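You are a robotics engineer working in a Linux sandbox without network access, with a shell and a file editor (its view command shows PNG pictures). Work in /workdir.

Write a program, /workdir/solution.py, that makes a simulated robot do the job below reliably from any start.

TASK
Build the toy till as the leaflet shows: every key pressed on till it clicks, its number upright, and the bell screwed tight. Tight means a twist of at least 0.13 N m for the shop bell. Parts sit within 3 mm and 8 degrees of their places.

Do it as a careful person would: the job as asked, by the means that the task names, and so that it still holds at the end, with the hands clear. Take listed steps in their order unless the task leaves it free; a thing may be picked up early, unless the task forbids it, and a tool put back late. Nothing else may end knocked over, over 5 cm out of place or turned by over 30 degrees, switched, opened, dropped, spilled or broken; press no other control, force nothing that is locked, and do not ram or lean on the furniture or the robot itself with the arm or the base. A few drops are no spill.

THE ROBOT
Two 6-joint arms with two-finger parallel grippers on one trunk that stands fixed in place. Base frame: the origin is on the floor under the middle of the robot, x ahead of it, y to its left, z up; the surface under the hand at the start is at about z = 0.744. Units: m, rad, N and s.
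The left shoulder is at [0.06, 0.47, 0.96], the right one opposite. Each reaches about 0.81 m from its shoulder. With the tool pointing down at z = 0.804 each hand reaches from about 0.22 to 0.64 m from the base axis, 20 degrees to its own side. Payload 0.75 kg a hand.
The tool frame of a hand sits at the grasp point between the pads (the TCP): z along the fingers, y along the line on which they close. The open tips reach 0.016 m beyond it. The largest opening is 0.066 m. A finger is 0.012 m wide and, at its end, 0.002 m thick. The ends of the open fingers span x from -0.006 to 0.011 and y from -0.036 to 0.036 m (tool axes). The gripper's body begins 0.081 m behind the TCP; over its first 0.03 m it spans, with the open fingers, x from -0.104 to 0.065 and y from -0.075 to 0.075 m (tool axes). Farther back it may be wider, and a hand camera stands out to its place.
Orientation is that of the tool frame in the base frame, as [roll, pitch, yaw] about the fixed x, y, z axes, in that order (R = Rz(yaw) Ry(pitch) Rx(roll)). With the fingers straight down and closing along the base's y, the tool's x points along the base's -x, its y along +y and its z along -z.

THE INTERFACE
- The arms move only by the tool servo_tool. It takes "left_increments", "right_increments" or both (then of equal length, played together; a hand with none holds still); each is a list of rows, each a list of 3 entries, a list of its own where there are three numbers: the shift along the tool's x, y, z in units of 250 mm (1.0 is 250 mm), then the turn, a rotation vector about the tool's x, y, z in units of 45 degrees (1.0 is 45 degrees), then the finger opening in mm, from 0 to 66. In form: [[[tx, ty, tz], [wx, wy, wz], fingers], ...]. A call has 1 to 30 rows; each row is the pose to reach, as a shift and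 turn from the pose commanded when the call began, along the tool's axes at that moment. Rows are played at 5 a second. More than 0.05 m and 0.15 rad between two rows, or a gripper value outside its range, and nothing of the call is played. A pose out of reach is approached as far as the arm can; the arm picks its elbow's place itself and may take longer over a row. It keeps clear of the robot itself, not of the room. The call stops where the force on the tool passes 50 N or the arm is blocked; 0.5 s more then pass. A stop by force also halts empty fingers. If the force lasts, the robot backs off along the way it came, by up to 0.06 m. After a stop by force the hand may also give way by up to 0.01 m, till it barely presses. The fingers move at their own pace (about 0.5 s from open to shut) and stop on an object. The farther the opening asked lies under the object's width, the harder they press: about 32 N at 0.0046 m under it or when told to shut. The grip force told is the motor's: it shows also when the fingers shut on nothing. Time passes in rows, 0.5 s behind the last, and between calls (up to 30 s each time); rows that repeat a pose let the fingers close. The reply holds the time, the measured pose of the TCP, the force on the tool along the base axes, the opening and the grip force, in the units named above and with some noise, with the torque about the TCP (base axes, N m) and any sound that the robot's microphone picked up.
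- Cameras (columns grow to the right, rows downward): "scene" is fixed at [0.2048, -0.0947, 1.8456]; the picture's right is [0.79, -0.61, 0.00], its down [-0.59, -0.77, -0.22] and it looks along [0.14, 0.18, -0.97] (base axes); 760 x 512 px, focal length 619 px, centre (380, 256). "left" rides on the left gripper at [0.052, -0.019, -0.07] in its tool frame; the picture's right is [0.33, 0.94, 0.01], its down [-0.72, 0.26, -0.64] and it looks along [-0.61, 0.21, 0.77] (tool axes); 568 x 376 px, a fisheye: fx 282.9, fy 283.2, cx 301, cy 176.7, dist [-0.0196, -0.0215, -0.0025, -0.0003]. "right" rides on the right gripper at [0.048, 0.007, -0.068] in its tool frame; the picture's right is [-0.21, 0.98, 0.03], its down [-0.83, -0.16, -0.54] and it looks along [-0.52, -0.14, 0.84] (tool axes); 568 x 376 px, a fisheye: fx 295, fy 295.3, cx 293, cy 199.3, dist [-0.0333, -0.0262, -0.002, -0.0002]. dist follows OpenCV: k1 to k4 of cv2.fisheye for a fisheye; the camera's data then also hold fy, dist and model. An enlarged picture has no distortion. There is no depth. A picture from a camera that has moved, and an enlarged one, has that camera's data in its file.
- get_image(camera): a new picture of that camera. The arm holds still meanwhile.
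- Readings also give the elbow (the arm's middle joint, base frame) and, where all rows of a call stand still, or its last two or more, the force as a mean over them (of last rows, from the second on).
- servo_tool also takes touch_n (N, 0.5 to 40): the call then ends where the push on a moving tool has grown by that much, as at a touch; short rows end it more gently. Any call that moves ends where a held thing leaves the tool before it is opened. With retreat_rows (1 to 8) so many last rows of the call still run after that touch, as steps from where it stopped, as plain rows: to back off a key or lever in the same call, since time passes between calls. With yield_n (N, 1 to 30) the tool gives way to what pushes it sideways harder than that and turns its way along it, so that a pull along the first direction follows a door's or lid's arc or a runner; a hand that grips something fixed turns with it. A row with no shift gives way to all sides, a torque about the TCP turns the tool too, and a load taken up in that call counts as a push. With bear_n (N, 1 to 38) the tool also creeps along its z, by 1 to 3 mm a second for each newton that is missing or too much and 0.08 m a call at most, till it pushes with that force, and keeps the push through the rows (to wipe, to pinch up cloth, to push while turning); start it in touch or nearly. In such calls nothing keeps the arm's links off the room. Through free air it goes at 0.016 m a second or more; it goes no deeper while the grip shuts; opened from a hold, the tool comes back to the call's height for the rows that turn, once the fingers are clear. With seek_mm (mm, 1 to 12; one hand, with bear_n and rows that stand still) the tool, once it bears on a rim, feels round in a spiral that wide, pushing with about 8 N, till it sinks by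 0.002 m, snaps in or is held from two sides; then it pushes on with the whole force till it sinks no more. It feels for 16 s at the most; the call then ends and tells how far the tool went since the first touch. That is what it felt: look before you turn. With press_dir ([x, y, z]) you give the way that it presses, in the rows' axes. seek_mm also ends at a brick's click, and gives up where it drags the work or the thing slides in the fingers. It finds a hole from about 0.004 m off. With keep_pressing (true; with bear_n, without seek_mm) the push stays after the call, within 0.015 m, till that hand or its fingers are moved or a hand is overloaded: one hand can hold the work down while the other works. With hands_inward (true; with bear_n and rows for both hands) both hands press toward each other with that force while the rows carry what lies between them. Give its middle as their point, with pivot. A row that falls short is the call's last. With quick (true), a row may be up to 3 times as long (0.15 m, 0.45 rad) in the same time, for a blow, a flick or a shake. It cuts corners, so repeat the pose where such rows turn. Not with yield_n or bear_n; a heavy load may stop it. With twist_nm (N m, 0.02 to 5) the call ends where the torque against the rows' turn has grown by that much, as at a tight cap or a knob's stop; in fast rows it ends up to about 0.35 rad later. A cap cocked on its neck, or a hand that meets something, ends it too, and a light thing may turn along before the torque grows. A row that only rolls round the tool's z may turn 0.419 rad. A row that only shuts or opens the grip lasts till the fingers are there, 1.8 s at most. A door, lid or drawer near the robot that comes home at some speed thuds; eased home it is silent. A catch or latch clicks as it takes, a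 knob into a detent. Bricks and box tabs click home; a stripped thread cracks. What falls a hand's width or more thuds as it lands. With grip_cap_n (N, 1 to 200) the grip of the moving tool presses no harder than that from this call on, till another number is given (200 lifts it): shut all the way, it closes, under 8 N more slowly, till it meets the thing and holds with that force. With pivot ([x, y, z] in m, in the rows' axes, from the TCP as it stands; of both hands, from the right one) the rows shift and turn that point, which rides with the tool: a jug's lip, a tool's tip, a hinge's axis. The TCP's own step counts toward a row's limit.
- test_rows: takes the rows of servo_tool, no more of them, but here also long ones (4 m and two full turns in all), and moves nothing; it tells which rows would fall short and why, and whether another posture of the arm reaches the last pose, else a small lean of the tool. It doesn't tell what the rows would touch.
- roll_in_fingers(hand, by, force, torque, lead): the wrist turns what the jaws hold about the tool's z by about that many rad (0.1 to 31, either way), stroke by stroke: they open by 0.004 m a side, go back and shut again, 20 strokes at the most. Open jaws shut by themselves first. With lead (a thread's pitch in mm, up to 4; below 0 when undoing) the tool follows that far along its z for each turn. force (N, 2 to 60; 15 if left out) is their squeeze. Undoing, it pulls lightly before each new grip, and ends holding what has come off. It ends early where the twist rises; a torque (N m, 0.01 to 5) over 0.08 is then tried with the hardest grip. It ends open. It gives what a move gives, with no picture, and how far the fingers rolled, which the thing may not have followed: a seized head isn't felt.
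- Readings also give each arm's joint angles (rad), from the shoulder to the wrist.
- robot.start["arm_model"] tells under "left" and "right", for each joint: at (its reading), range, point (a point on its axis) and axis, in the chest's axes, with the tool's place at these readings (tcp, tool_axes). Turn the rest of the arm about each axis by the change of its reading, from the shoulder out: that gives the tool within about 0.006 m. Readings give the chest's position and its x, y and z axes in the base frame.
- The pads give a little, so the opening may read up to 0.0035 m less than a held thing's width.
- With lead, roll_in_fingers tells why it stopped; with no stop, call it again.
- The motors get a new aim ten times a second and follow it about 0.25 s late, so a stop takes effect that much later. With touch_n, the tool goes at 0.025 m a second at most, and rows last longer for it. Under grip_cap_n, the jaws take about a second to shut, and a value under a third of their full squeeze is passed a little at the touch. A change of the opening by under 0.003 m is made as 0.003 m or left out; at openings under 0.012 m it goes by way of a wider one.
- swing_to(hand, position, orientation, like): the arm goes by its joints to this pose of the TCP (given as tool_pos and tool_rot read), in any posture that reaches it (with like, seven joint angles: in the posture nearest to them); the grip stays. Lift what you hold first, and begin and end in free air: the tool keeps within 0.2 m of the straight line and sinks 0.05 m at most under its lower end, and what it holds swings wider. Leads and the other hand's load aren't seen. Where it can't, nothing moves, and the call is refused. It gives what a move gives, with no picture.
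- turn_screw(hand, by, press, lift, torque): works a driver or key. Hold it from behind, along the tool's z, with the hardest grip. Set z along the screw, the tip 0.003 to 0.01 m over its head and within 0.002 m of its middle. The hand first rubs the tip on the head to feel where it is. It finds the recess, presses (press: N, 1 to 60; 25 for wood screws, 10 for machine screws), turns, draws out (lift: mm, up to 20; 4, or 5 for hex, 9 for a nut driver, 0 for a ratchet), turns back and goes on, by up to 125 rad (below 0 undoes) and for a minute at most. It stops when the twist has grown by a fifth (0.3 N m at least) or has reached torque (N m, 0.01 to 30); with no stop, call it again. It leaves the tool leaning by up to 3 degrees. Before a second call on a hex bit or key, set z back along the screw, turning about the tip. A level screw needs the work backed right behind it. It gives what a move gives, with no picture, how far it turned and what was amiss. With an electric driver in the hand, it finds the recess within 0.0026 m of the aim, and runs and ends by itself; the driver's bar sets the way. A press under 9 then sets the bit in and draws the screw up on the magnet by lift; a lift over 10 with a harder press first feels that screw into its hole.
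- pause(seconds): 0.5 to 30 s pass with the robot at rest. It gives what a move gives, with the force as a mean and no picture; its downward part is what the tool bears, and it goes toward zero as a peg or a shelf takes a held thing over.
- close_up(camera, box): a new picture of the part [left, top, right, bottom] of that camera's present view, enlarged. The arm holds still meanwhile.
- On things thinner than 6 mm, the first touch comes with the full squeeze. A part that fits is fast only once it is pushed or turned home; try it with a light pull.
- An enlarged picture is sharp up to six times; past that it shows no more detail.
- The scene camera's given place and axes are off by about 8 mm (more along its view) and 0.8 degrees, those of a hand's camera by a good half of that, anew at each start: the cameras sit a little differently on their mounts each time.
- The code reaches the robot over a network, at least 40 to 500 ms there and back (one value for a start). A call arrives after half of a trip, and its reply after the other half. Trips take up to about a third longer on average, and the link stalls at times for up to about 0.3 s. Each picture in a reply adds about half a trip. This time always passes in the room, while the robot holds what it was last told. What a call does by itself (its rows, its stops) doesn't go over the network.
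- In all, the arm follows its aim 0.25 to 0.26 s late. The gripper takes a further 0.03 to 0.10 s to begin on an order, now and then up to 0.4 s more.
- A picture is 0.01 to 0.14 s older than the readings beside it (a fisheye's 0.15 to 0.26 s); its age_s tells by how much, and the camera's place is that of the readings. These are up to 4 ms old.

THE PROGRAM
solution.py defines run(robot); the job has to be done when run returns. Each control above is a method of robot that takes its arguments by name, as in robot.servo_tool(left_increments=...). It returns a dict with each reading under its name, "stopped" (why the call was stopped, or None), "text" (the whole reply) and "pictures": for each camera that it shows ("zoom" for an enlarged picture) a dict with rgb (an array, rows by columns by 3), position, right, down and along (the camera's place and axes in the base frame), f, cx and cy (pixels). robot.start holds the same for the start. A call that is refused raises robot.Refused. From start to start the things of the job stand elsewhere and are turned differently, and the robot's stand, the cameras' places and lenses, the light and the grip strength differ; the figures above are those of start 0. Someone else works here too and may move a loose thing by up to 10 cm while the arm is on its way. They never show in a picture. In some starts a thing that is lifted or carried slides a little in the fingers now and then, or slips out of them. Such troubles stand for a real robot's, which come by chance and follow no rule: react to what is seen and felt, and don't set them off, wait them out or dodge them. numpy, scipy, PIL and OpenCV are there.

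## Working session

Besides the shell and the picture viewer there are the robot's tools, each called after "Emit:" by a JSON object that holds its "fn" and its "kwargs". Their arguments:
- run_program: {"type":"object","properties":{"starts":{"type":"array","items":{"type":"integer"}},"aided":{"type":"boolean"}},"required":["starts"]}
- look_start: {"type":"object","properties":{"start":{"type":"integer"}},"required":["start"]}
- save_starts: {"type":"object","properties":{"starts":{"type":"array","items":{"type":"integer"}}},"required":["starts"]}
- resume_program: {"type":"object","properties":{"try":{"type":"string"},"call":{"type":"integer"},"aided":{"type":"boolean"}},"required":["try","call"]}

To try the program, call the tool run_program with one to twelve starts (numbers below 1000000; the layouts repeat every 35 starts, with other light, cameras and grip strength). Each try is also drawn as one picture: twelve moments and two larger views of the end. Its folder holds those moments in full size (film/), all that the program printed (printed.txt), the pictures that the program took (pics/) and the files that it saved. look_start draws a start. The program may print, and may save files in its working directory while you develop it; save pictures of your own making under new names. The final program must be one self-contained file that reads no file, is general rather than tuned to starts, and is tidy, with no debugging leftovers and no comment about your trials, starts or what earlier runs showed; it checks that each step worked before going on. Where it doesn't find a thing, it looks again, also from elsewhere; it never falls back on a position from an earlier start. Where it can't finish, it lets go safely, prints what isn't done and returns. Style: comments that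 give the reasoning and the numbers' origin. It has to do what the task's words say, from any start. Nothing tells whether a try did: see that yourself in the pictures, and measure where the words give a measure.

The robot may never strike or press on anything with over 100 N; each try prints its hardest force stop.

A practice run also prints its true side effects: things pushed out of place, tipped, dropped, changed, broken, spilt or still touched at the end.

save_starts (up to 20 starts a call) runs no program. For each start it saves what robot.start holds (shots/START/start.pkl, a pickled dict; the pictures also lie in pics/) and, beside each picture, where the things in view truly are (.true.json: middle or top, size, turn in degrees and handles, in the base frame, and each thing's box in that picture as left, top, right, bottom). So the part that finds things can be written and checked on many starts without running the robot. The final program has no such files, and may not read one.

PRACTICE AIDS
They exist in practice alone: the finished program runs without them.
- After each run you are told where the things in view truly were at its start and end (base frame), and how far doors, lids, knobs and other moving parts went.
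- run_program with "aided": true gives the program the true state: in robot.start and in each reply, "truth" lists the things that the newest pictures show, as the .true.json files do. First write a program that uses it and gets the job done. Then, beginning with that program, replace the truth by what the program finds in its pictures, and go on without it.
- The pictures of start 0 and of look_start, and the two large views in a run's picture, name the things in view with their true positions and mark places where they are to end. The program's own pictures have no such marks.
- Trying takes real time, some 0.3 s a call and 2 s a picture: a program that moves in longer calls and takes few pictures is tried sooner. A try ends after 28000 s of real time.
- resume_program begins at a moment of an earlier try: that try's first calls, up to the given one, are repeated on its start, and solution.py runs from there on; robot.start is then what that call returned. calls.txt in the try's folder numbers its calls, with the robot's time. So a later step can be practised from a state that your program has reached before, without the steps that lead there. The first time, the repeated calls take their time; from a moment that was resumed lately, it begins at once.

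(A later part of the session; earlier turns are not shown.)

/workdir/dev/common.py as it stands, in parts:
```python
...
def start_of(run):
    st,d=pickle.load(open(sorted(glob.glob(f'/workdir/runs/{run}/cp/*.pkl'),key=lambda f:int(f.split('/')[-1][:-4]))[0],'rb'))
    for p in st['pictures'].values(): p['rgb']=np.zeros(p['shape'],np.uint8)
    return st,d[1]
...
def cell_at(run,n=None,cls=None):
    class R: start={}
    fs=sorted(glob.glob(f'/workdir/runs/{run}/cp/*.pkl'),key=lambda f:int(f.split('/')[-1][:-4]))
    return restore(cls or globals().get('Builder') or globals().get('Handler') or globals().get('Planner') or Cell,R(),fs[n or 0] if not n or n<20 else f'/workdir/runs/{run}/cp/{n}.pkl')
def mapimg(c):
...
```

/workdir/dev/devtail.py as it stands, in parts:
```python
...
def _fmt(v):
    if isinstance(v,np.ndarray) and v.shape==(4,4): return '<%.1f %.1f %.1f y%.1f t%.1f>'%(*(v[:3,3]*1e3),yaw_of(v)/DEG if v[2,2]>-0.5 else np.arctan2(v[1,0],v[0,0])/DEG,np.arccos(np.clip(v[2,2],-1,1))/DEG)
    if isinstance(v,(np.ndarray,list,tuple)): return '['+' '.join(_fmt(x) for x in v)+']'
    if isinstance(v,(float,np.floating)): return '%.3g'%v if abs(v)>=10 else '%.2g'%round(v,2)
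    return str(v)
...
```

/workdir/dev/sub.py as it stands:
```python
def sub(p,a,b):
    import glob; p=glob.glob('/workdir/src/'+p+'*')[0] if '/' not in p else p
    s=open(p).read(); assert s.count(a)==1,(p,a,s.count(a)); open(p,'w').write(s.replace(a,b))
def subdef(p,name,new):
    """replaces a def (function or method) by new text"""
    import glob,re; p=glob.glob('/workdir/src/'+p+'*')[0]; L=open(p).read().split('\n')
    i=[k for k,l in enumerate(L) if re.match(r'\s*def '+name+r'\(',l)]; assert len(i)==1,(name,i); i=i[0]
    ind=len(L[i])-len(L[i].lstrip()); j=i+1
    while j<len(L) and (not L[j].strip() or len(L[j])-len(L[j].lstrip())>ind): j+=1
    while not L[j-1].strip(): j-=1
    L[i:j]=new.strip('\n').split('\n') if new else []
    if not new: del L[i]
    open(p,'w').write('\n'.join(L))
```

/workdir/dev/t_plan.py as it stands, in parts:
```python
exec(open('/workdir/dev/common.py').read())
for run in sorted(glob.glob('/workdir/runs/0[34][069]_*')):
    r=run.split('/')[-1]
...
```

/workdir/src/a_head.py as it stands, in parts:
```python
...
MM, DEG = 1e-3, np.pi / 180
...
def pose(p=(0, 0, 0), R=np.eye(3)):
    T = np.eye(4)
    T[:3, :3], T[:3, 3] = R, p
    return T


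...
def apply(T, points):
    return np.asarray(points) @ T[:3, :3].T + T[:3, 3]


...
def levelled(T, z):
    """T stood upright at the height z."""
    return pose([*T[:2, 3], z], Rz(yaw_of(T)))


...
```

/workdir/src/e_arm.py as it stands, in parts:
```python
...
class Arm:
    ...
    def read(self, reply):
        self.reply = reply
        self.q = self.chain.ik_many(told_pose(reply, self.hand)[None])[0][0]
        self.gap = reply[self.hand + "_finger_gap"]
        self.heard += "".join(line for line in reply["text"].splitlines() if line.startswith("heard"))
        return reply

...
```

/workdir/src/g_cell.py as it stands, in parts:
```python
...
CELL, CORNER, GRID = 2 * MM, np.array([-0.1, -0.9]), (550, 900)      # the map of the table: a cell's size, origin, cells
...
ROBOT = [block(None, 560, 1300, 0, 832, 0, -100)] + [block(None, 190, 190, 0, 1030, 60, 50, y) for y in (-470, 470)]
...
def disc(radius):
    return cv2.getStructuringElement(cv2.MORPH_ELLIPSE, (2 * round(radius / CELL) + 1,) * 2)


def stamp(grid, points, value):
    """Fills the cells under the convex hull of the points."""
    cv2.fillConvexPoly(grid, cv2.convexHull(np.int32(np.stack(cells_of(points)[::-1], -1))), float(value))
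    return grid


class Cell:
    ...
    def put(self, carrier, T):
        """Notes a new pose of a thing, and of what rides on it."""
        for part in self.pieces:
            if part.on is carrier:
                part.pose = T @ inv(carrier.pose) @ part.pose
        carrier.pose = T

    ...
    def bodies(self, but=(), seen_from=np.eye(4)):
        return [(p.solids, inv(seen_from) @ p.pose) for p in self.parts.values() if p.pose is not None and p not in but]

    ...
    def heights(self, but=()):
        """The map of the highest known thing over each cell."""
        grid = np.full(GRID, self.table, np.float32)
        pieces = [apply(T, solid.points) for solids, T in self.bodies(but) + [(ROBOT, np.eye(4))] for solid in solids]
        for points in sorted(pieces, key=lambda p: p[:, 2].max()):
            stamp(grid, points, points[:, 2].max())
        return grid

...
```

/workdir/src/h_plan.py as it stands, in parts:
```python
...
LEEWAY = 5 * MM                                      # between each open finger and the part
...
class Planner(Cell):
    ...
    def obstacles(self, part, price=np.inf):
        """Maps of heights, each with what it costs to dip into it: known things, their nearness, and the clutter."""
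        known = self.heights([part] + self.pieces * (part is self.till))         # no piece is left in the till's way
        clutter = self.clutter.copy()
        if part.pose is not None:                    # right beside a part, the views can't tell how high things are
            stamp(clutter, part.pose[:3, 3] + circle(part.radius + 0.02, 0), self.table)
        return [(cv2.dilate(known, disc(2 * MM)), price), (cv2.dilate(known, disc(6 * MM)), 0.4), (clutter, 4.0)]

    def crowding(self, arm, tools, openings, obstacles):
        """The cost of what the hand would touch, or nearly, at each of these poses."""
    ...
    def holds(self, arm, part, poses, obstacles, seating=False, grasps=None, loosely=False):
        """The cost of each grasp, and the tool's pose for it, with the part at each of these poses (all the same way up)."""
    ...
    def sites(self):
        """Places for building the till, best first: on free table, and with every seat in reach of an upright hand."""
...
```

```bash
cd /workdir && cat > /tmp/t.py <<'E'
exec(open('/workdir/dev/common.py').read())
c=cell_at('045_start124')
till=c.till
print(_fmt(till.pose), c.scale, len(till.grasps))
obs=c.obstacles(till)
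for arm in c.arms.values():
    cost,tools=c.holds(arm,till,till.pose[None],obs)
    print(arm.hand,np.isfinite(cost).sum(), np.isfinite(c.holds(arm,till,till.pose[None],[])[0]).sum())
    for k in np.flatnonzero(np.isfinite(cost[0])):
        own = [(cv2.dilate(c.heights(c.pieces), disc(2 * MM)), np.inf)]
        print(k,_fmt(till.grasps[k]),'%.1f'%cost[0,k], c.crowding(arm, till.pose @ till.grasps[[k]], till.widths[[k]] + 4 * LEEWAY, own))
S,C=c.sites()
print([( _fmt(s),round(x,1)) for s,x in zip(S[:10],C[:10])], C[-1])
cv2.imwrite('/tmp/a.png',cv2.resize(mapimg(c),None,fx=1.5,fy=1.5))
E
OMP_NUM_THREADS=1 python3 /tmp/t.py; grep -n "till" src/b_parts.py; cat src/d_kin.py | sed -n 1,110p
```

```text
<569.0 44.1 736.5 y-82.3 t0.9> 0.9241399342644679 480
left 32 32
101 <-11.1 2.0 59.6 y90.0 t142.5> 1.7 [inf]
102 <-11.1 0.9 58.1 y90.0 t135.0> 1.6 [inf]
103 <-11.1 0.1 56.4 y90.0 t127.5> 1.9 [inf]
149 <-11.1 7.2 63.6 y-90.0 t142.5> 1.8 [inf]
150 <-11.1 5.6 62.7 y-90.0 t135.0> 1.6 [inf]
151 <-11.1 4.1 61.7 y-90.0 t127.5> 1.9 [inf]
233 <-19.8 12.8 61.7 y180.0 t127.5> 1.7 [inf]
234 <-18.3 12.8 62.7 y180.0 t135.0> 1.4 [inf]
235 <-16.7 12.8 63.6 y180.0 t142.5> 1.4 [inf]
281 <-23.8 12.8 56.4 y0.0 t127.5> 1.7 [inf]
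282 <-23.0 12.8 58.1 y0.0 t135.0> 1.4 [inf]
283 <-21.9 12.8 59.6 y0.0 t142.5> 1.4 [inf]
284 <-20.7 12.8 60.9 y0.0 t150.0> 2.4 [inf]
291 <-11.1 -28.6 62.1 y90.0 t157.5> 2.2 [inf]
292 <-11.1 -30.0 60.9 y90.0 t150.0> 1.2 [inf]
293 <-11.1 -31.3 59.6 y90.0 t142.5> 1.2 [inf]
294 <-11.1 -32.3 58.1 y90.0 t135.0> 1.4 [inf]
295 <-11.1 -33.2 56.4 y90.0 t127.5> 1.7 [inf]
340 <-11.1 -24.3 64.2 y-90.0 t150.0> 1.2 [inf]
341 <-11.1 -26.0 63.6 y-90.0 t142.5> 1.1 [inf]
342 <-11.1 -27.7 62.7 y-90.0 t135.0> 1.4 [inf]
343 <-11.1 -29.1 61.7 y-90.0 t127.5> 1.8 [inf]
425 <-19.8 -20.4 61.7 y180.0 t127.5> 1.6 [inf]
426 <-18.3 -20.4 62.7 y180.0 t135.0> 1.2 [inf]
427 <-16.7 -20.4 63.6 y180.0 t142.5> 0.9 [inf]
428 <-15.0 -20.4 64.2 y180.0 t150.0> 0.8 [inf]
429 <-13.2 -20.4 64.6 y180.0 t157.5> 1.4 [inf]
473 <-23.8 -20.4 56.4 y0.0 t127.5> 1.6 [inf]
474 <-23.0 -20.4 58.1 y0.0 t135.0> 1.2 [inf]
475 <-21.9 -20.4 59.6 y0.0 t142.5> 1.0 [inf]
476 <-20.7 -20.4 60.9 y0.0 t150.0> 0.9 [inf]
477 <-19.3 -20.4 62.1 y0.0 t157.5> 1.2 [inf]
right 3 3
6 <24.0 -15.7 58.1 y90.0 t135.0> 2.4 [inf]
7 <24.0 -16.5 56.4 y90.0 t127.5> 2.2 [inf]
55 <24.0 -12.5 61.7 y-90.0 t127.5> 2.2 [inf]
[('<400.0 -0.0 737.7 y-150.0 t0.0>', np.float64(13.7)), ('<400.0 -0.0 737.7 y-165.0 t0.0>', np.float64(15.3)), ('<380.0 -0.0 737.7 y-165.0 t0.0>', np.float64(15.4)), ('<380.0 20.0 737.7 y-165.0 t0.0>', np.float64(15.5)), ('<400.0 -20.0 737.7 y-165.0 t0.0>', np.float64(15.7)), ('<400.0 20.0 737.7 y-165.0 t0.0>', np.float64(16.1)), ('<400.0 -40.0 737.7 y-150.0 t0.0>', np.float64(16.5)), ('<400.0 -20.0 737.7 y-150.0 t0.0>', np.float64(16.7)), ('<400.0 20.0 737.7 y-150.0 t0.0>', np.float64(17.0)), ('<400.0 -40.0 737.7 y-165.0 t0.0>', np.float64(17.2))] 30.21701683476159
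70:        """pose: where it is; score: how good that sighting was; on: the rack or the till, if it rides on one."""
78:    """The till, the rack in which the coins come, and then the pieces in the leaflet's order."""
80:    parts = [Part("till", "red", scale, TILL, (0, 0, 0),


# ---------------------------------------------------------------- kinematics and calibration

AXIS = [2, 1, 1, 2, 1, 2]            # each joint's axis in its own link's frame; the third of the seven readings is a fixed dummy
# Well inside the joints' ranges, and clear of the straight wrist, where the posture may flip.
LOW = np.array([-2.0, -1.2, 0.25, -1.9, 0.2, -2.9])
HIGH = np.array([2.0, 1.212, 2.75, 1.9, 2.10, 2.9])


class Chain:
    """One arm's kinematics, from the robot's own model, with the errors found by calibration."""

    def __init__(self, start, hand):
        model = start["arm_model"][hand]
        shoulder, elbow, wrist = (np.array(model["point"][i]) for i in (1, 3, 5))
        self.shoulder = shoulder + start["chest position"]
        self.sign = np.where(np.array(AXIS) == 2, np.sign(model["axis"][0][2]), 1)
        self.upper, self.fore, self.hand = norm(elbow - shoulder), norm(wrist - elbow), norm(model["tcp"] - wrist)
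        self.crank = np.arctan2(np.cross(model["axis"][1], [0, 0, 1]) @ (elbow - shoulder), (elbow - shoulder)[2]) - model["at"][1]
        self.lens = {k: v for k, v in start["pictures"][hand].items() if k != "rgb"}
        self.frame_size = start["pictures"][hand]["rgb"].shape[1::-1]
        self.told_mount = self.mount = inv(told_pose(start, hand)) @ told_camera(self.lens)
        self.offsets = np.zeros(6)

    def links(self, q):
        steps = [self.shoulder, (0, 0, 0), self.upper * np.array([np.sin(self.crank), 0, np.cos(self.crank)]),
                 (0, 0, self.fore), (0, 0, 0), (0, 0, self.hand)]
        joints = [pose(p, turn(np.eye(3)[axis] * a)) for p, axis, a in zip(steps, AXIS, q)]
        return list(itertools.accumulate(joints, np.matmul))

    def fk(self, q):
        return self.links(q)[-1]

    def jacobian(self, q, point=None):
        links = self.links(q)
        axes = np.array([T[:3, axis] for T, axis in zip(links, AXIS)])
        places = np.array([T[:3, 3] for T in links])
        return np.vstack([np.cross(axes, (places[-1] if point is None else point) - places).T, axes.T])

    def ik_many(self, poses, spare=0.0):
        """Elbow-up joint angles for an array of tool poses, and which of them are within reach."""
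        w = poses[:, :3, 3] - self.hand * poses[:, :3, 2] - self.shoulder
        a, b, d = self.upper, self.fore, norm(w)
        q0 = np.arctan2(w[:, 1], w[:, 0])
        q1 = (np.arctan2(norm(w[:, :2]), w[:, 2]) - self.crank
              - np.arccos(np.clip((a * a + d * d - b * b) / (2 * a * d), -1, 1)))
        q2 = np.pi + self.crank - np.arccos(np.clip((a * a + b * b - d * d) / (2 * a * b), -1, 1))
        # The rows of the tool's rotation, taken back through the waist's turn and the forearm's pitch.
        c0, s0, c, s = (f(angle)[:, None] for angle in (q0, q1 + q2) for f in (np.cos, np.sin))
        x, y, z = poses[:, :3, :3].transpose(1, 0, 2)
        x, y = c0 * x + s0 * y, c0 * y - s0 * x
        x, z = c * x - s * z, s * x + c * z
        q = np.c_[q0, q1, q2, np.arctan2(y[:, 2], x[:, 2]), np.arccos(np.clip(z[:, 2], -1, 1)), np.arctan2(z[:, 1], -z[:, 0])]
        return q, (d < a + b - 6 * MM - spare) & np.all((q > LOW + 5 * spare) & (q < HIGH - 5 * spare), 1)

    def ik(self, T, spare=0.0):
        q, ok = self.ik_many(T[None], spare)
        return q[0] if ok[0] else None


def told_pose(reply, hand):
    return pose(reply[hand + "_tool_pos"], Rotation.from_euler("xyz", reply[hand + "_tool_rot"]).as_matrix())


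def told_camera(data):
    return pose(data["position"], Rotation.from_matrix(np.c_[data["right"], data["down"], data["along"]]).as_matrix())


def calibrate(chains, sightings, finger_views, till):
    """Finds the joint offsets, the cameras' mounts, the kit's scale and the till's pose.

    sightings: (hand, joint readings, Fit of the till at scale 1); finger_views: hand -> Fit of the tool.
    """
    def whitener(fit, shift, angle):
        covariance = np.linalg.inv(fit.information + np.eye(6)) + np.diag([shift ** 2] * 3 + [angle ** 2] * 3)
        return np.linalg.inv(np.linalg.cholesky(covariance))

    # Play in the gears adds about 0.6 mm and 2.5 mrad that no constant offset explains.
    seen = [(hand, q, fit.T, whitener(fit, 0.6 * MM, 0.0025)) for hand, q, fit in sightings]
    fingers = [(hand, fit.T, whitener(fit, 0.2 * MM, 0.004)) for hand, fit in finger_views.items()]
    spread = np.r_[np.tile([0.05] * 6 + [0.006] * 3 + [0.007] * 3, 2), 0.1, 0.1, 0.015, 0.3, 0.06]

    def unpack(x):
        arms = {hand: (x[12 * k:12 * k + 6], nudge(chains[hand].told_mount, x[12 * k + 6:12 * k + 12]))
                for k, hand in enumerate(HANDS)}
        return arms, nudge(till, np.r_[x[24:27], 0, 0, x[27]]), 1 + x[28]

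    def misses(x):
        arms, T, scale = unpack(x)
        out = [x / spread]
        for hand, q, view, white in seen:
            camera = chains[hand].fk(q + arms[hand][0]) @ arms[hand][1]
            out.append(white @ step_to(T, camera @ pose(view[:3, 3] * scale, view[:3, :3])))
        out += [white @ step_to(np.eye(4), arms[hand][1] @ view) for hand, view, white in fingers]
        return np.concatenate(out)

    x = np.zeros(len(spread))
    for _ in range(4):
        r = misses(x)
        J = np.array([(misses(x + d) - r) / 1e-6 for d in np.eye(len(x)) * 1e-6]).T
        x -= np.linalg.lstsq(J, r)[0]
    arms, T, scale = unpack(x)
    for hand in HANDS:
        chains[hand].offsets, chains[hand].mount = arms[hand]
    return T, scale, np.sqrt(np.mean(misses(x) ** 2))
```

```bash
cd /workdir && sed -n 1,127p src/b_parts.py; grep -n "def heights" -A16 src/g_cell.py; grep -n "def hull" -A22 src/e_arm.py;  grep -n "def find_till_again" -A32 src/g_cell.py; grep -n "def put" -A10 src/g_cell.py
```

```text
# The printed signs as pen strokes: x,y in mm on the key's top, strokes parted by semicolons.
STROKES = {
    "0": "0,5 2,4 3,1 3,-1 2,-4 0,-5 -2,-4 -3,-1 -3,1 -2,4 0,5; -4,-7.3 4,-7.3",
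    "1": "-2,3 0,5 0,-5; -2,-5 2,-5",
    "2": "-3,3 -2,5 1,5 3,3 2,0 -2,-3 -3,-5 3,-5",
    "3": "-3,3 -1,5 1,5 3,3 2,1 0,0 2,-1 3,-3 1,-5 -1,-5 -3,-3",
    "4": "2,-5 2,5 1,5 -3.5,-2.7 3.5,-2.7",
    "5": "2.5,5 -2,5 -3,0 0,1 2,0 3,-2 2,-4.5 0,-5 -3,-4",
    "6": "3,4 1,5 -1,5 -3,1 -3,-2 -1,-5 1,-5 3,-2 2,1 -1,1 -3,-1; -4,-7.3 4,-7.3",
    "7": "-3,5 3,5 0,-1 -1,-5",
    "8": "0,0 2,1 3,3 1,5 -1,5 -3,3 -2,1 2,-1 3,-3 1,-5 -1,-5 -3,-3 -2,-1 0,0; -4,-7.3 4,-7.3",
    "9": "-3,-4 -1,-5 1,-5 3,-1 3,2 1,5 -1,5 -3,2 -2,-1 1,-1 3,1; -4,-7.3 4,-7.3",
    "total": "-4.5,2.6 4.5,2.6; -4.5,-2.6 4.5,-2.6",
}
X, Y, Z = np.eye(3)


def sign_image(name):
    """The sign at 2 px a mm, 18 mm square."""
    image = np.zeros((144, 144), np.float32)
    for stroke in STROKES[name].split(";"):
        points = np.array([pair.split(",") for pair in stroke.split()], float)
        cv2.polylines(image, [np.int32(points * 8 + 72)], False, 1, 10 if points[0, 1] < -7 else 16)
    return cv2.GaussianBlur(cv2.resize(image, (36, 36), interpolation=cv2.INTER_AREA), (0, 0), 0.8)


SIGNS = {name: sign_image(name) for name in STROKES}
SIGNS["socket"] = cv2.GaussianBlur(np.pad(np.ones((18, 18), np.float32), 9), (0, 0), 0.8)        # the 9 mm hole in a key's underside


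def turns(axis, count, flip=None):
    """Equal turns about an axis; with flip, each also after a half turn about that other axis."""
    flips = [np.eye(3)] if flip is None else [np.eye(3), turn(flip * np.pi)]
    return np.array([pose(R=turn(axis * 2 * np.pi * k / count) @ F) for F in flips for k in range(count)])


class Part:
    """One piece of the kit: its shape, how it is held, where it belongs, and where it is.

    grips: (point, closing axis, width, how far the fingertips pass the point), in mm;
    twins: turns that leave it as good as it was; lookalikes: turns that leave its outline as it was;
    rests: the ways it can lie, as (turn, the yaw after which that repeats), the usual one first.
    """

    def __init__(self, name, colour, scale, solids, place, grips, rests, twins=turns(Z, 1), lookalikes=turns(Z, 1)):
        self.name, self.colour, self.scale = name, colour, scale
        self.solids = [solid.resized(scale) for solid in solids]
        self.points = np.vstack([solid.points for solid in self.solids])
        self.points = self.points[ConvexHull(self.points).vertices]
        self.middle = (self.points.min(0) + self.points.max(0)) / 2
        self.radius = norm(self.points - self.middle).max()
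        self.place = pose(np.array(place) * MM * scale)
        self.twins, self.lookalikes = twins, lookalikes
        # A grasp is the tool's pose in the part's frame: each grip from every side, but no two that twins make alike.
        self.grasps, self.widths = np.zeros((0, 4, 4)), []
        for (point, axis, width, beyond), way, angle in itertools.product(grips, (1, -1), np.arange(0, 360, 7.5)):
            R = turn(axis * angle * DEG) @ np.c_[np.cross(way * axis, -Z if axis[2] == 0 else Y), way * axis, -Z if axis[2] == 0 else Y]
            tip = FINGERTIP * [name != "bell", 1, 1]             # the bell has to turn on the wrist's own axis
            grasp = pose((point + R[:, 2] * beyond) * MM * scale - R @ tip, R)
            if not np.any(np.abs((twins @ grasp)[:, None] - self.grasps).max((2, 3)) < 1e-6):
                self.grasps, self.widths = np.r_[self.grasps, [grasp]], np.r_[self.widths, width * MM * scale]
        self.rests = [(pose([0, 0, -(self.points @ R[2]).min()], R), period * DEG) for R, period in rests]
        self.done = self.clicked = False
        self.tried = []                              # the tool's poses at failed attempts; the next had better come from another side
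        self.lose()

    def lose(self):
        """pose: where it is; score: how good that sighting was; on: the rack or the till, if it rides on one."""
        self.pose, self.score, self.on = None, 0.0, None

    def __str__(self):
        return f"key {self.name}" if self.name in STEMS else f"{self.name} coin" if self.name in SLOTS else self.name


def kit(scale):
    """The till, the rack in which the coins come, and then the pieces in the leaflet's order."""
    level, on_side, on_end = np.eye(3), Rx(90 * DEG), Ry(90 * DEG)
    parts = [Part("till", "red", scale, TILL, (0, 0, 0),
                  [((*STEMS[name], 55), axis, 8.75, 3) for name, axis in (("total", X), ("9", X), ("9", Y), ("6", X), ("6", Y))],
                  [(level, 360)]),
             Part("rack", "wood", scale, [block("wood", 151.3, 41.4, 0, 13, 3, bevel=0.5)], (0, 0, 0), [], [(level, 180)])]

    shape = [block("yellow", 150, 112, 3, 34, 5.5), block("yellow", 150, 112, 2, 3, 1.5), block(None, 146, 108, 0, 2),
             lathed("blue", ((6.4, -56), (9.1, -73), (6.6, -78)), 1, (0, 0, 18))]
    shape += [block("shade", 45.5, 103.2, 34, 34.02, 0, x) for x in (-48.85, 0, 48.85)]
    grips = [((0, y, 20), X, 51.8, 4) for y in (-24, -12, 0)]                           # across both dividers
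    grips += [((x, y, 22), Y, 4, 3) for x, y in ((-49, -54), (49, -54), (0, 54))]       # by the front or back wall
    grips += [((x, 0, 22), X, 3, 3) for x in (-73.3, 73.3)]                             # by a side wall
    parts.append(Part("drawer", "yellow", scale, shape, (0, -24.7, SILL), grips, [(level, 360)], lookalikes=turns(Z, 2)))

    dome = [(17 * np.cos(a), 5.5 + 9.3 * np.sin(a)) for a in np.linspace(0, 1.4, 6)]
    shape = [lathed("chrome", ((17, -7), (17, 5.5))), lathed("chrome", dome, edges=False),
             lathed("chrome", ((2.5, 14.5), (3.1, 20), (2, 21.4)), edges=False)]
    parts.append(Part("bell", "chrome", scale, shape, (*STUD, 65.4), [((0, 0, 0), Y, 34, 3.5)], [(level, 1)], turns(Z, 24)))

    for name in [*"".join(KEY_ROWS), "total"]:
        colour = "green" if name == "total" else "blue" if name in "789" else "yellow" if name in "456" else "grey"
        shape = [block(colour, 20.85, 56.85 if name == "total" else 20.85, -7.5, 7.5, 2.85, bevel=1)]
        common = name, colour, scale, shape, (*STEMS[name], DECK + 7.5)
        if name == "total":
            parts.append(Part(*common, [((0, 0, 0), X, 21, 3.5), ((0, 0, 0), Y, 57, 3.5)], [(level, 180), (on_end, 180)],
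                              turns(Z, 2), turns(Z, 2, X)))
        else:
            parts.append(Part(*common, [((0, 0, 0), axis, 21, 3.5) for axis in (X, Y)], [(level, 90), (on_side, 180)],
                              lookalikes=turns(Z, 4, X)))

    for name, colour in (("brown", "brown"), ("silver", "grey"), ("gold", "brown")):
        y, r = SLOTS[name][0], SLOTS[name][1] / 2
        shape = [lathed(colour, ((r - 0.7, -2.5), (r, -1.8), (r, 1.8), (r - 0.7, 2.5)), 1)]
        # By its faces; or, to stand a flat coin up, by its rim with the corners of fingers that lean 45 degrees.
        grips = [((0, 0, 0), Y, 5, -2.5), ((0, 4.2, 0), X, 2 * r, 5)]
        parts.append(Part(name, colour, scale, shape, (80, y, DECK + r), grips, [(on_side, 1), (level, 180)], turns(Y, 48, Z)))

    shape = [lathed("grey", ((15.8, -16), (15.8, 16)), 0), lathed("blue", ((3, -28), (3.9, -27), (3.9, 27), (3, 28)), 0)]
    parts.append(Part("roll", "grey", scale, shape, (*FORKS, 70.6), [((0, 0, 0), Y, 31.6, 7)], [(level, 180)], turns(X, 2, Z)))

    shape = [Solid("grey", ring(19, 19, -21.4, 1), ring(22, 22, -19.9, 1.8), ring(22, 22, 17.3, 1.8), ring(19, 19, 18.8, 1)),
             block("grey", 14, 14, -33, -21.4), block("grey", 14, 14, 18.8, 33, bevel=2)]
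    parts.append(Part("post", "grey", scale, shape, (*SOCKET, SOCKET_TOP + 21.4), [((0, 0, 3), Y, 22, 6)],
                      [(level, 90), (on_side, 360)], turns(Z, 4)))

    shape = [block("blue", 84, 24, -20, 20, 3, bevel=1.5)]
    parts.append(Part("display", "blue", scale, shape, (*SOCKET, SOCKET_TOP + 60.2), [((0, 0, 0), Y, 24, 3), ((0, 0, 0), Z, 40, 3)],
                      [(level, 180), (on_side, 180), (on_end, 180)], lookalikes=turns(Z, 2, X)))
    return {part.name: part for part in parts}
72:    def heights(self, but=()):
73-        """The map of the highest known thing over each cell."""
74-        grid = np.full(GRID, self.table, np.float32)
75-        pieces = [apply(T, solid.points) for solids, T in self.bodies(but) + [(ROBOT, np.eye(4))] for solid in solids]
76-        for points in sorted(pieces, key=lambda p: p[:, 2].max()):
77-            stamp(grid, points, points[:, 2].max())
78-        return grid
79-
80-    def travel(self, arm, target, speed=0.3):
81-        """Takes the tool, with what it holds, to a pose: by the lowest arch that clears everything."""
82-        if self.busy not in (None, arm.hand):
83-            other = self.arms[self.busy]
84-            self.travel(other, other.chain.fk(REST))
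85-        self.busy = arm.hand
86-        if not arm.aim_known:
87-            arm.swing(arm.near(raised(arm.tool, 0.01)))
88-        points = np.vstack([arm.hull(arm.gap)] + ([apply(arm.held, edge_points(arm.part.solids[:1]))] if arm.part else []))
45:    def hull(self, opening):
46-        """Points on the fingers, the gripper and its camera, in the tool's frame."""
47-        finger = FINGER_POINTS + [0, opening / 2, 0]
48-        return np.vstack([finger, finger * [1, -1, 1], GRIPPER_POINTS, CAMERA_POINTS + self.chain.mount[:3, 3]])
49-
50-    def near(self, T):
51-        """Joint angles for the pose; where it is out of reach, for one drawn back toward the rest pose."""
52-        step = step_to(T, self.chain.fk(np.r_[self.chain.ik_many(T[None])[0][0, 0], REST[1:]])) * [1, 1, 1, 0, 0, 0]
53-        angles, ok = self.chain.ik_many(np.array([nudge(T, step * s) for s in np.linspace(0, 0.5, 26)]), -4 * MM)
54-        return angles[ok.argmax()].clip(LOW - 0.02, HIGH + 0.02)
55-
56-    def strain(self, poses, spare):
57-        """How ill each tool pose suits the arm: 0 is easy; infinite where it, or 4 cm over it, is out of reach."""
58-        q, ok = self.chain.ik_many(poses, spare)
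59-        above = poses.copy()
60-        above[:, 2, 3] += 0.04
61-        ok &= self.chain.ik_many(above, spare - 2 * MM)[1]
62-        straightness = (0.48 / np.maximum(q[:, 2] - self.chain.crank, 0.1)) ** 4          # a stretched arm aims badly
63-        return np.where(ok, np.sum(((2 * q - LOW - HIGH) / (HIGH - LOW)) ** 6, 1) * 0.5 + 0.02 * q[:, 5] ** 2 + straightness, np.inf)
64-
65-    def levers(self, q):
66-        """How fast the arm's weight, taken to sit in the wrist, rises with each joint (m per rad)."""
67-        return self.chain.jacobian(q, apply(self.chain.fk(q), [0, 0, -0.13]))[2]
129:    def find_till_again(self):
130-        """Looks for the till from above, wherever about its last place it may now stand."""
131-        till = self.till
132-        for spin, arm in itertools.product((0, 60 * DEG), sorted(self.arms.values(), key=lambda a: a.hand != self.busy)):
133-            if self.view_from(arm, till.pose[:3, 3], 0.38, spin):
134-                pic = arm.look_at(till.pose[:3, 3], 0.27)
135-                T, share = settle(pic, self.built(pic), till.pose, pic.fingers, 0.012)
136-                if share < 0.8:
137-                    fit = find_till(pic, self.table, self.built(pic))
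138-                    if fit.share > share:
139-                        T, share = settle(pic, self.built(pic), levelled(pic.pose @ fit.T, self.table), pic.fingers, 8 * MM)
140-                note("find_till_again", share, T)
141-                if share > 0.7:
142-                    return self.put(till, T)
143-        raise Trouble("the till is not to be seen")
144-
145-    def examine(self, arm, spot, level, length, candidates, fallen):
146-        """Takes a close picture of a spot, and notes a candidate that is seen there better than it was before."""
147-        if candidates[0].colour == "brown" and self.clutter[cells_of(spot)] > self.table + MM:
148-            return                                   # a wooden stand has a coin's colour, and edges enough
149-        pic = arm.look_at(spot, 1.6 * max(part.radius for part in candidates) + 0.015)
150-        unsure = [p for p in self.parts.values() if p.score < SURE or p.on in candidates]
151-        others = self.hiding(pic, unsure)
152-        score, T, part = identify(pic, spot, length, level, candidates, others, fallen, level > self.table)
153-        note("identify", spot, length, part.name, score)
154-        if part.name == "rack":                      # the rack counts as found when its coins are
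155-            for coin, share, P in coins_in_rack(pic, self.parts, T, others) if score > 0.85 else ():
156-                if share > coin.score and coin.on is not self.till:
157-                    coin.pose, coin.score, coin.on, part.pose = P, share, part, T
158-            part.score = min(self.parts[name].score for name in SLOTS)
159-        elif score >= SURE or score > part.score and not any(overlap(apply(T, 0.8 * part.points), apply(P, solids[0].points))
160-                                                             for solids, P in self.bodies(unsure + [self.till] * int(level > self.table))):
161-            part.pose, part.score, part.on = T, score, None
55:    def put(self, carrier, T):
56-        """Notes a new pose of a thing, and of what rides on it."""
57-        for part in self.pieces:
58-            if part.on is carrier:
59-                part.pose = T @ inv(carrier.pose) @ part.pose
60-        carrier.pose = T
61-
62-    def astray(self, part):
63-        """Whether a part lies loose on the till, where it may lean on a stem."""
64-        return part.on is None and apply(part.pose, part.points)[:, 2].min() > self.table + 0.03
65-
```

```bash
cd /workdir && cat > /tmp/t.py <<'E'
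exec(open('/workdir/dev/common.py').read())
import zlib
for run in sorted(glob.glob('/workdir/runs/0[34][0569]_*'))[-32:]:
    ts=[]
    for f in sorted(glob.glob(run+'/cp/*.pkl')):
        d=pickle.loads(zlib.decompress(open(f,'rb').read()))
        T=d['parts']['till']['pose']
        if T is not None: ts.append(np.arccos(T[2,2])/DEG)
    if not ts: continue
    c=cell_at(run.split('/')[-1]); till=c.till; out=[]
    for lev in (0,1):
        if lev: c.put(till,levelled(till.pose,c.table))
        own = [(cv2.dilate(c.heights(c.pieces), disc(2 * MM)), np.inf)]
        arm=c.arms['left']; up=till.grasps[:,2,2]<-0.5
        out.append(np.isfinite(c.crowding(arm, till.pose @ till.grasps[up], till.widths[up] + 4 * LEEWAY, own)).sum())
    print(run[-12:],'%.2f'%c.scale,'tilt med %.1f max %.1f'%(np.median(ts),max(ts)),out,up.sum())
E
OMP_NUM_THREADS=1 python3 /tmp/t.py; sed -n 55,99p src/b_models.py; sed -n 1,72p src/g_cell.py
```

```text
036_start113 1.07 tilt med 0.3 max 0.5 [np.int64(124), np.int64(124)] 170
036_start126 1.08 tilt med 0.5 max 0.5 [np.int64(124), np.int64(124)] 170
/036_start68 0.94 tilt med 0.2 max 0.7 [np.int64(120), np.int64(120)] 170
/036_start69 0.93 tilt med 0.2 max 0.8 [np.int64(118), np.int64(118)] 170
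/036_start95 1.07 tilt med 0.2 max 0.5 [np.int64(125), np.int64(125)] 170
/036_start97 0.97 tilt med 0.2 max 0.4 [np.int64(122), np.int64(122)] 170
/036_start98 0.99 tilt med 0.2 max 0.8 [np.int64(128), np.int64(128)] 170
039_start100 0.95 tilt med 0.2 max 0.7 [np.int64(78), np.int64(120)] 170
039_start106 1.03 tilt med 0.2 max 0.4 [np.int64(105), np.int64(124)] 170
039_start108 1.08 tilt med 0.3 max 1.2 [np.int64(70), np.int64(124)] 170
039_start126 1.08 tilt med 0.4 max 0.9 [np.int64(105), np.int64(126)] 170
039_start130 1.07 tilt med 0.2 max 0.4 [np.int64(104), np.int64(124)] 170
039_start148 1.07 tilt med 0.3 max 0.8 [np.int64(96), np.int64(124)] 170
/039_start96 0.98 tilt med 0.2 max 0.5 [np.int64(78), np.int64(123)] 170
/039_start99 1.07 tilt med 0.5 max 0.6 [np.int64(118), np.int64(125)] 170
040_start101 1.05 tilt med 0.3 max 0.9 [np.int64(89), np.int64(122)] 170
040_start102 1.04 tilt med 0.4 max 0.8 [np.int64(119), np.int64(123)] 170
040_start105 0.99 tilt med 0.3 max 0.6 [np.int64(86), np.int64(122)] 170
040_start107 0.99 tilt med 0.3 max 0.5 [np.int64(103), np.int64(126)] 170
040_start109 1.01 tilt med 0.4 max 0.5 [np.int64(80), np.int64(123)] 170
040_start110 0.95 tilt med 0.3 max 0.6 [np.int64(78), np.int64(118)] 170
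040_start111 1.07 tilt med 0.2 max 1.3 [np.int64(96), np.int64(124)] 170
040_start134 1.07 tilt med 0.3 max 0.9 [np.int64(109), np.int64(124)] 170
045_start114 1.01 tilt med 0.1 max 0.4 [np.int64(92), np.int64(124)] 170
045_start116 1.05 tilt med 0.2 max 0.6 [np.int64(121), np.int64(124)] 170
045_start119 0.98 tilt med 0.2 max 0.5 [np.int64(97), np.int64(122)] 170
045_start120 0.93 tilt med 0.2 max 0.4 [np.int64(91), np.int64(118)] 170
045_start121 1.03 tilt med 0.2 max 0.9 [np.int64(109), np.int64(124)] 170
045_start122 1.04 tilt med 0.3 max 0.6 [np.int64(84), np.int64(124)] 170
045_start124 0.92 tilt med 0.9 max 0.9 [np.int64(26), np.int64(118)] 170
045_start125 1.07 tilt med 0.2 max 0.8 [np.int64(109), np.int64(124)] 170
    ends = np.vstack([s.points[ConvexHull(s.points).simplices[:, [0, 1, 1, 2, 2, 0]].reshape(-1, 2)] for s in solids])
    points = np.vstack([s.points for s in solids] + [np.linspace(a, b, 2 + int(norm(b - a) / spacing)) for a, b in ends])
    return points[np.unique(np.rint(points / spacing), axis=0, return_index=True)[1]]


# Sizes are in mm at the kit's middle size; all parts grow or shrink by one factor, found at the start.
# They are the parts' own, measured from camera pictures. The till's frame: x to the right,
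# y to the back, z up from the middle of its underside. A part in its place has the same axes.
DECK, STEM_TOP, SLOT_TOP, SOCKET_TOP, STUD_TOP, FORK_TOP, SILL = 50.0, 58.1, 61.45, 63.5, 71.0, 77.6, 6.0
KEY_ROWS = ("789", "456", "1230")                    # the leaflet's view from above, back row first
STEMS = {name: ((-84, -48, -12, 26)[column], 13.9 - 36 * row)
         for row, names in enumerate(KEY_ROWS) for column, name in enumerate(names)}
STEMS["total"] = (26, -4.1)
SLOTS = {"brown": (-64.1, 26), "silver": (-34.1, 30), "gold": (-4.1, 34)}     # y, and the coin's diameter
SOCKET, STUD, FORKS = (-48, 59.9), (10, 57.9), (78, 51.9)


def till_solids():
    solids = [Solid("red", ring(217, 161, 0, 1), ring(220, 164, 2.8, 2), ring(220, 164, 48.1, 2), ring(216.6, 160.6, 49.8, 1)),
              block("cream", 146.5, 110.6, 49.8, DECK, 5.3, -29, -22)]
    solids += [block("dark", 8.75, 35.65 if name == "total" else 8.75, DECK, STEM_TOP, 0, *at) for name, at in STEMS.items()]
    solids += [block("dark", size + 0.7, 5.63, SLOT_TOP, SLOT_TOP + 0.02, 0, 80, y) for y, size in SLOTS.values()]
    solids += [block("red", 4, 27, 49.8, FORK_TOP, 0, FORKS[0] + dx, FORKS[1], False) for dx in (-20, 20)]
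    return solids + [block("red", 44, 84, 49.8, SLOT_TOP, 3, 80, -34, False),
                     block("red", 26, 26, 49.8, SOCKET_TOP, 3, *SOCKET, False), block(None, 9, 9, 49.8, STUD_TOP, 3, *STUD)]


def finger(side):
    """One finger at zero opening, in the tool's frame: the tapered end, whose outline is fitted, and its root."""
    flip = np.array([1, side, 1])
    tip = np.array([(x, y, 16.3) for x in (-1.7, 8.3) for y in (0, 1.7)]) * flip
    waist = np.array([(-13.8, 3.3, -18), (17, 3.3, -18), (-13, 17, -18), (15, 17.1, -18)]) * flip
    return [Solid("dark", tip, waist),
            Solid("dark", waist, ring(58, 21, -42, 0, 0, 15) * flip, ring(58, 20, -58, 0, 0, 16) * flip,
                  ring(40, 19, -77, 0, 0, 16.5) * flip, edges=False)]


TILL = till_solids()
SIDES = [block(None, w, d, 0, 44, 0, x, y) for w, d, x, y in ((220, 0.4, 0, -82), (220, 0.4, 0, 82), (0.4, 164, -110, 0), (0.4, 164, 110, 0))]
FINGERS = {side: finger(side) for side in (1, -1)}
FINGERTIP = np.array([3.3, 0, 16.3]) * MM            # midway between the ends of the fingers
GRIPPER = [block(None, 44, 152, -101, -77), block(None, 64, 64, -220, -85, 0, -6),          # rail, motors
           Solid(None, ring(16, 46, -94, 0, -96), ring(80, 46, -118, 0, -76), ring(50, 46, -140, 0, -62))]
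FINGER_POINTS = np.vstack([FINGERS[1][0].points, edge_points(FINGERS[1][:1], 6 * MM), edge_points(FINGERS[1][1:], 14 * MM)])
GRIPPER_POINTS, CAMERA_POINTS = edge_points(GRIPPER, 20 * MM), edge_points([block(None, 30, 30, -26, 8, 6, 4)], 12 * MM)


# ---------------------------------------------------------------- the work cell

def lookout(arm, target, distance, lean, spin, side=0.0):
    """The tool's pose that shows a point just beside the fingertips, from so far away.

    lean tips the fingers away from the shoulder, side tips them sideways, spin turns the wrist.
    """
    away = target - arm.chain.shoulder
    R = Rz(np.arctan2(away[1], away[0])) @ Ry(-lean) @ Rx(side) @ Rz(spin) @ DOWN
    camera = arm.chain.mount[:3, 3]
    return pose(target - R @ (camera + distance * unit([-0.25, -2 * camera[1], 1])), R)


CELL, CORNER, GRID = 2 * MM, np.array([-0.1, -0.9]), (550, 900)      # the map of the table: a cell's size, origin, cells
LOOKOUTS = [(x, y) for k, y in enumerate((0.53, 0.32, 0.11)) for x in (0.29, 0.47, 0.65)[::(-1) ** k]]
ROBOT = [block(None, 560, 1300, 0, 832, 0, -100)] + [block(None, 190, 190, 0, 1030, 60, 50, y) for y in (-470, 470)]


def cells_of(points):
    index = np.clip(np.rint((points[..., :2] - CORNER) / CELL).astype(int), 0, np.array(GRID) - 1)
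    return index[..., 0], index[..., 1]


def disc(radius):
    return cv2.getStructuringElement(cv2.MORPH_ELLIPSE, (2 * round(radius / CELL) + 1,) * 2)


def stamp(grid, points, value):
    """Fills the cells under the convex hull of the points."""
    cv2.fillConvexPoly(grid, cv2.convexHull(np.int32(np.stack(cells_of(points)[::-1], -1))), float(value))
    return grid


class Cell:
    """What is known of the table, the till and the parts, and the means to look at them."""

    def __init__(self, robot):
        self.robot = robot
        self.arms = {hand: Arm(robot, hand) for hand in HANDS}
        self.arms["left"].other, self.arms["right"].other = self.arms["right"], self.arms["left"]
        self.table, self.scale = 0.744, 1.0          # the task's rough height, until measured
        self.parts, self.busy = {}, None
        self.floor = self.clutter = None             # maps: where there is table; how high other things stand

    @property
    def till(self):
        return self.parts["till"]

    @property
    def pieces(self):
        return list(self.parts.values())[2:]

    def put(self, carrier, T):
        """Notes a new pose of a thing, and of what rides on it."""
        for part in self.pieces:
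            if part.on is carrier:
                part.pose = T @ inv(carrier.pose) @ part.pose
        carrier.pose = T

    def astray(self, part):
        """Whether a part lies loose on the till, where it may lean on a stem."""
        return part.on is None and apply(part.pose, part.points)[:, 2].min() > self.table + 0.03

    def bodies(self, but=(), seen_from=np.eye(4)):
        return [(p.solids, inv(seen_from) @ p.pose) for p in self.parts.values() if p.pose is not None and p not in but]

    def hiding(self, pic, but):
        return pic.fingers + self.bodies(but, pic.pose)

    def heights(self, but=()):
```

```bash
cd /workdir && cat > /tmp/e.py <<'E'
exec(open('/workdir/dev/sub.py').read())
subdef('g_cell','heights','''
    def heights(self, but=()):
        """The map of the highest known thing over each cell. A top keeps the slope it is seen with: a degree is 4 mm across the till."""
        grid = np.full(GRID, self.table, np.float32)
        for solids, T in self.bodies(but) + [(ROBOT, np.eye(4))]:
            up = T[:3, 2] if T[2, 2] > 0.99 else Z
            for points in (apply(T, solid.points) for solid in solids):
                j, i = cv2.findNonZero(stamp(np.zeros(GRID, np.uint8), points, 1)).reshape(-1, 2).T
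                grid[i, j] = np.maximum(grid[i, j], (np.max(points @ up) - (CORNER + np.c_[i, j] * CELL) @ up[:2]) / up[2])
        return grid
''')
E
python3 /tmp/e.py; cat >> /tmp/t.py <<'E'
t0=time.time()
for i in range(10): c.heights()
print((time.time()-t0)/10)
E
OMP_NUM_THREADS=1 python3 /tmp/t.py | tail -12; sed -i "s/0\[34\]\[069\]_/0[34][059]_/" dev/t_plan.py; OMP_NUM_THREADS=1 python3 dev/t_plan.py | tail -24
```

```text
040_start110 0.95 tilt med 0.3 max 0.6 [np.int64(119), np.int64(118)] 170
040_start111 1.07 tilt med 0.2 max 1.3 [np.int64(124), np.int64(124)] 170
040_start134 1.07 tilt med 0.3 max 0.9 [np.int64(124), np.int64(124)] 170
045_start114 1.01 tilt med 0.1 max 0.4 [np.int64(123), np.int64(124)] 170
045_start116 1.05 tilt med 0.2 max 0.6 [np.int64(124), np.int64(124)] 170
045_start119 0.98 tilt med 0.2 max 0.5 [np.int64(122), np.int64(122)] 170
045_start120 0.93 tilt med 0.2 max 0.4 [np.int64(117), np.int64(118)] 170
045_start121 1.03 tilt med 0.2 max 0.9 [np.int64(124), np.int64(124)] 170
045_start122 1.04 tilt med 0.3 max 0.6 [np.int64(124), np.int64(124)] 170
045_start124 0.92 tilt med 0.9 max 0.9 [np.int64(119), np.int64(118)] 170
045_start125 1.07 tilt med 0.2 max 0.8 [np.int64(124), np.int64(124)] 170
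0.013216853141784668
00 13 15 13 r 360.0 -0.0 748.4 y180.0 3.4s 5 2 7 3 total roll | left | 0| 4+1 6+1 1+1
06 19 21 13 l 420.0 -0.0 736.9 y-165.0 3.4s total 1 9 2 roll bell post | left | -0|
08 13 15 13 r 360.0 -0.0 741.4 y180.0 3.5s 9 2 6 5 3 7 0 1 | left | 0|
26 24 47 8 l 420.0 20.0 729.0 y180.0 8.5s 4 total 5 7 3 6 9 roll 1 bell | left | -0| 2+1
30 16 27 8 l 400.0 20.0 739.7 y-165.0 6.4s 3 1 2 0 5 4 8 9 | left | -0|
48 26 39 9 r 420.0 -20.0 742.9 y-150.0 6.7s 4 9 8 5 1 2 3 6 post | left | 0|
96 14 19 13 r 400.0 -0.0 731.4 y-165.0 4.9s 3 6 total 7 1 0 8 roll | left | -0| bell+1 9+1
99 18 20 13 r 400.0 -60.0 734.1 y-165.0 4.7s total 5 drawer 3 4 0 9 7 roll 2 | left | -0| bell+1
01 12 13 13 r 380.0 -0.0 739.3 y180.0 3.2s 7 2 5 9 1 3 | left | -0| drawer+1 total+1
02 15 20 13 l 360.0 60.0 732.8 y180.0 3.5s total 2 5 9 0 1 post | left | 0|
040_start105 no coins
07 11 18 13 r 380.0 -0.0 740.5 y-165.0 5.1s 7 0 4 2 8 3 bell | left | 0| display+1
09 17 23 13 r 400.0 -0.0 737.7 y-165.0 4.1s 8 5 0 1 4 total 9 display | left | 0| 7+1
10 15 27 9 l 400.0 20.0 746.9 y-165.0 5.2s total 6 0 5 9 display 2 | left | 0|
11 12 19 13 r 380.0 -0.0 741.7 y-165.0 4.1s 2 3 9 total 6 0 post | left | 0|
34 18 20 13 r 400.0 -60.0 733.6 y-165.0 5.0s total 5 drawer 3 4 0 9 7 roll 2 | left | -0| bell+1
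14 18 25 13 r 420.0 -0.0 747.1 y-165.0 5.1s 5 drawer 6 total 0 9 3 bell | left | 0|
16 13 24 9 l 360.0 20.0 735.7 y180.0 5.2s total 1 4 6 7 0 8 roll | left | -0|
19 13 28 7 r 380.0 -20.0 740.9 y-165.0 8.2s total 0 8 6 7 1 roll | left | -0|
20 15 20 13 r 400.0 -0.0 734.5 y-150.0 3.8s 9 8 1 5 | left | 0| display+1
21 13 17 13 r 380.0 -0.0 731.1 y-165.0 4.0s 7 5 2 6 4 total 0 | left | 0|
22 14 17 13 r 380.0 -20.0 740.5 y-165.0 4.0s 4 8 0 3 2 total | left | -0| 9+1
24 14 23 13 l 400.0 -0.0 737.7 y-150.0 6.7s 4 2 total 7 5 6 1 bell | left | -0| display+1
25 13 15 13 r 360.0 -20.0 747.0 y180.0 4.2s 2 6 total 4 9 3 1 7 5 roll 0 | left | -0|
```

```bash
cd /workdir && cat dev/n.sh; dev/n.sh 045_ | cut -c1-220 | head -90
```

```text
#!/bin/bash
# dev/n.sh RUN [lo hi] : with a range all notes, else a digest
for f in /workdir/runs/${1/_/_start}*/notes.txt; do
[ -n "$2" ] && [[ $f != */${1/_/_start}/* ]] && continue
if [ -n "$2" ]; then awk -v a=$2 -v b=$3 '{n=substr($1,2)+0; if(n>=a&&n<=b)print}' $f | grep -v -e judge -e CHECKP | cut -c1-200 | sed 's/ [0-9]*s / /; s/-0 /0 /g'
else echo "== $(basename $(dirname $f))"; python3 /workdir/dev/digest.py $f; fi; done
== 045_start114
#348 find post 0.81 <705.6 -176.4 780.3 y84.5 t0.0> 
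#1121 1785s picks 28 | tries drawer:6 | proud 19 drawer:-1.5 bell:-2.3 7:1.3 1:1.1 roll:1.6
== 045_start116
#830 see_held brown 0.95 4.2 [1.4 0.55 -3.5 11.4 -0.04 -3.2] 
#830 TROUBLE the right hand can't reach that far 
#1007 1357s picks 30 | tries drawer:6 | proud 19 bell:-1.0
== 045_start119
#184 find display 0.95 <337.0 -314.8 760.6 y-118.0 t0.0> 
#348 [stopped in row 10 (left hand): the force on the tool passed its limit at 50 N (the readings are from after the stop); the co 
#965 1338s picks 28 | tries drawer:9 | proud 19 bell:-1.5
== 045_start120
#833 see_held display 0.91 21.3 [-3.3 -0.17 2.8 0.82 -0.89 -14.6] 
#892 1214s picks 25 | tries drawer:6 bell:2 | proud 19 drawer:-1.1 bell:-1.3 6:-1.0 total:-1.2 roll:1.1
== 045_start121
#295 find bell 0.89 <213.6 -124.3 738.2 y0.7 t0.0> 
#303 TROUBLE the fingers shut to 0.0 mm on the key 7 
#315 find 7 0.96 <266.4 294.3 738.8 y13.8 t0.0> 
#442 find 9 0.89 <562.0 180.1 738.8 y-85.7 t0.0> 
#1119 1610s picks 28 | tries drawer:6 bell:2 9:2 gold:2 | proud 19 bell:-2.0 total:-1.3
== 045_start122
#632 see_held 5 0.57 21.1 [2.1 -0.15 -2 3.5 -0.78 -0.64] 
#788 see_held total 0.96 20.7 [0.26 -0.45 3.1 4.2 -0.24 -1.5] 
#858 see_held gold 0.65 4 [13.6 0.4 3.8 -4.5 0.03 -3.1] 
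#862 see_held gold 1 4 [-2.5 -0.34 -7 -0.57 -445 -2.5] 
#965 1234s picks 27 | tries drawer:6 5:2 | proud 19 bell:-1.1 total:-2.4 display:1.0
== 045_start124
#181 TROUBLE no hand can carry the till x6
#239 249s picks 0 | tries | proud 0
== 045_start125
#197 find bell 0.77 <269.6 -254.1 754.5 y4.2 t0.0> 
#203 find 4 0.98 <282.1 69.5 755.1 y140.1 t0.0> 
#212 find 2 0.87 <446.2 299.7 755.1 y71.1 t0.0> 
#328 TROUBLE something lies where the key 1 was to be set down 
#1102 2023s picks 32 | tries drawer:6 | proud 19 4:-2.4 total:-1.3
```

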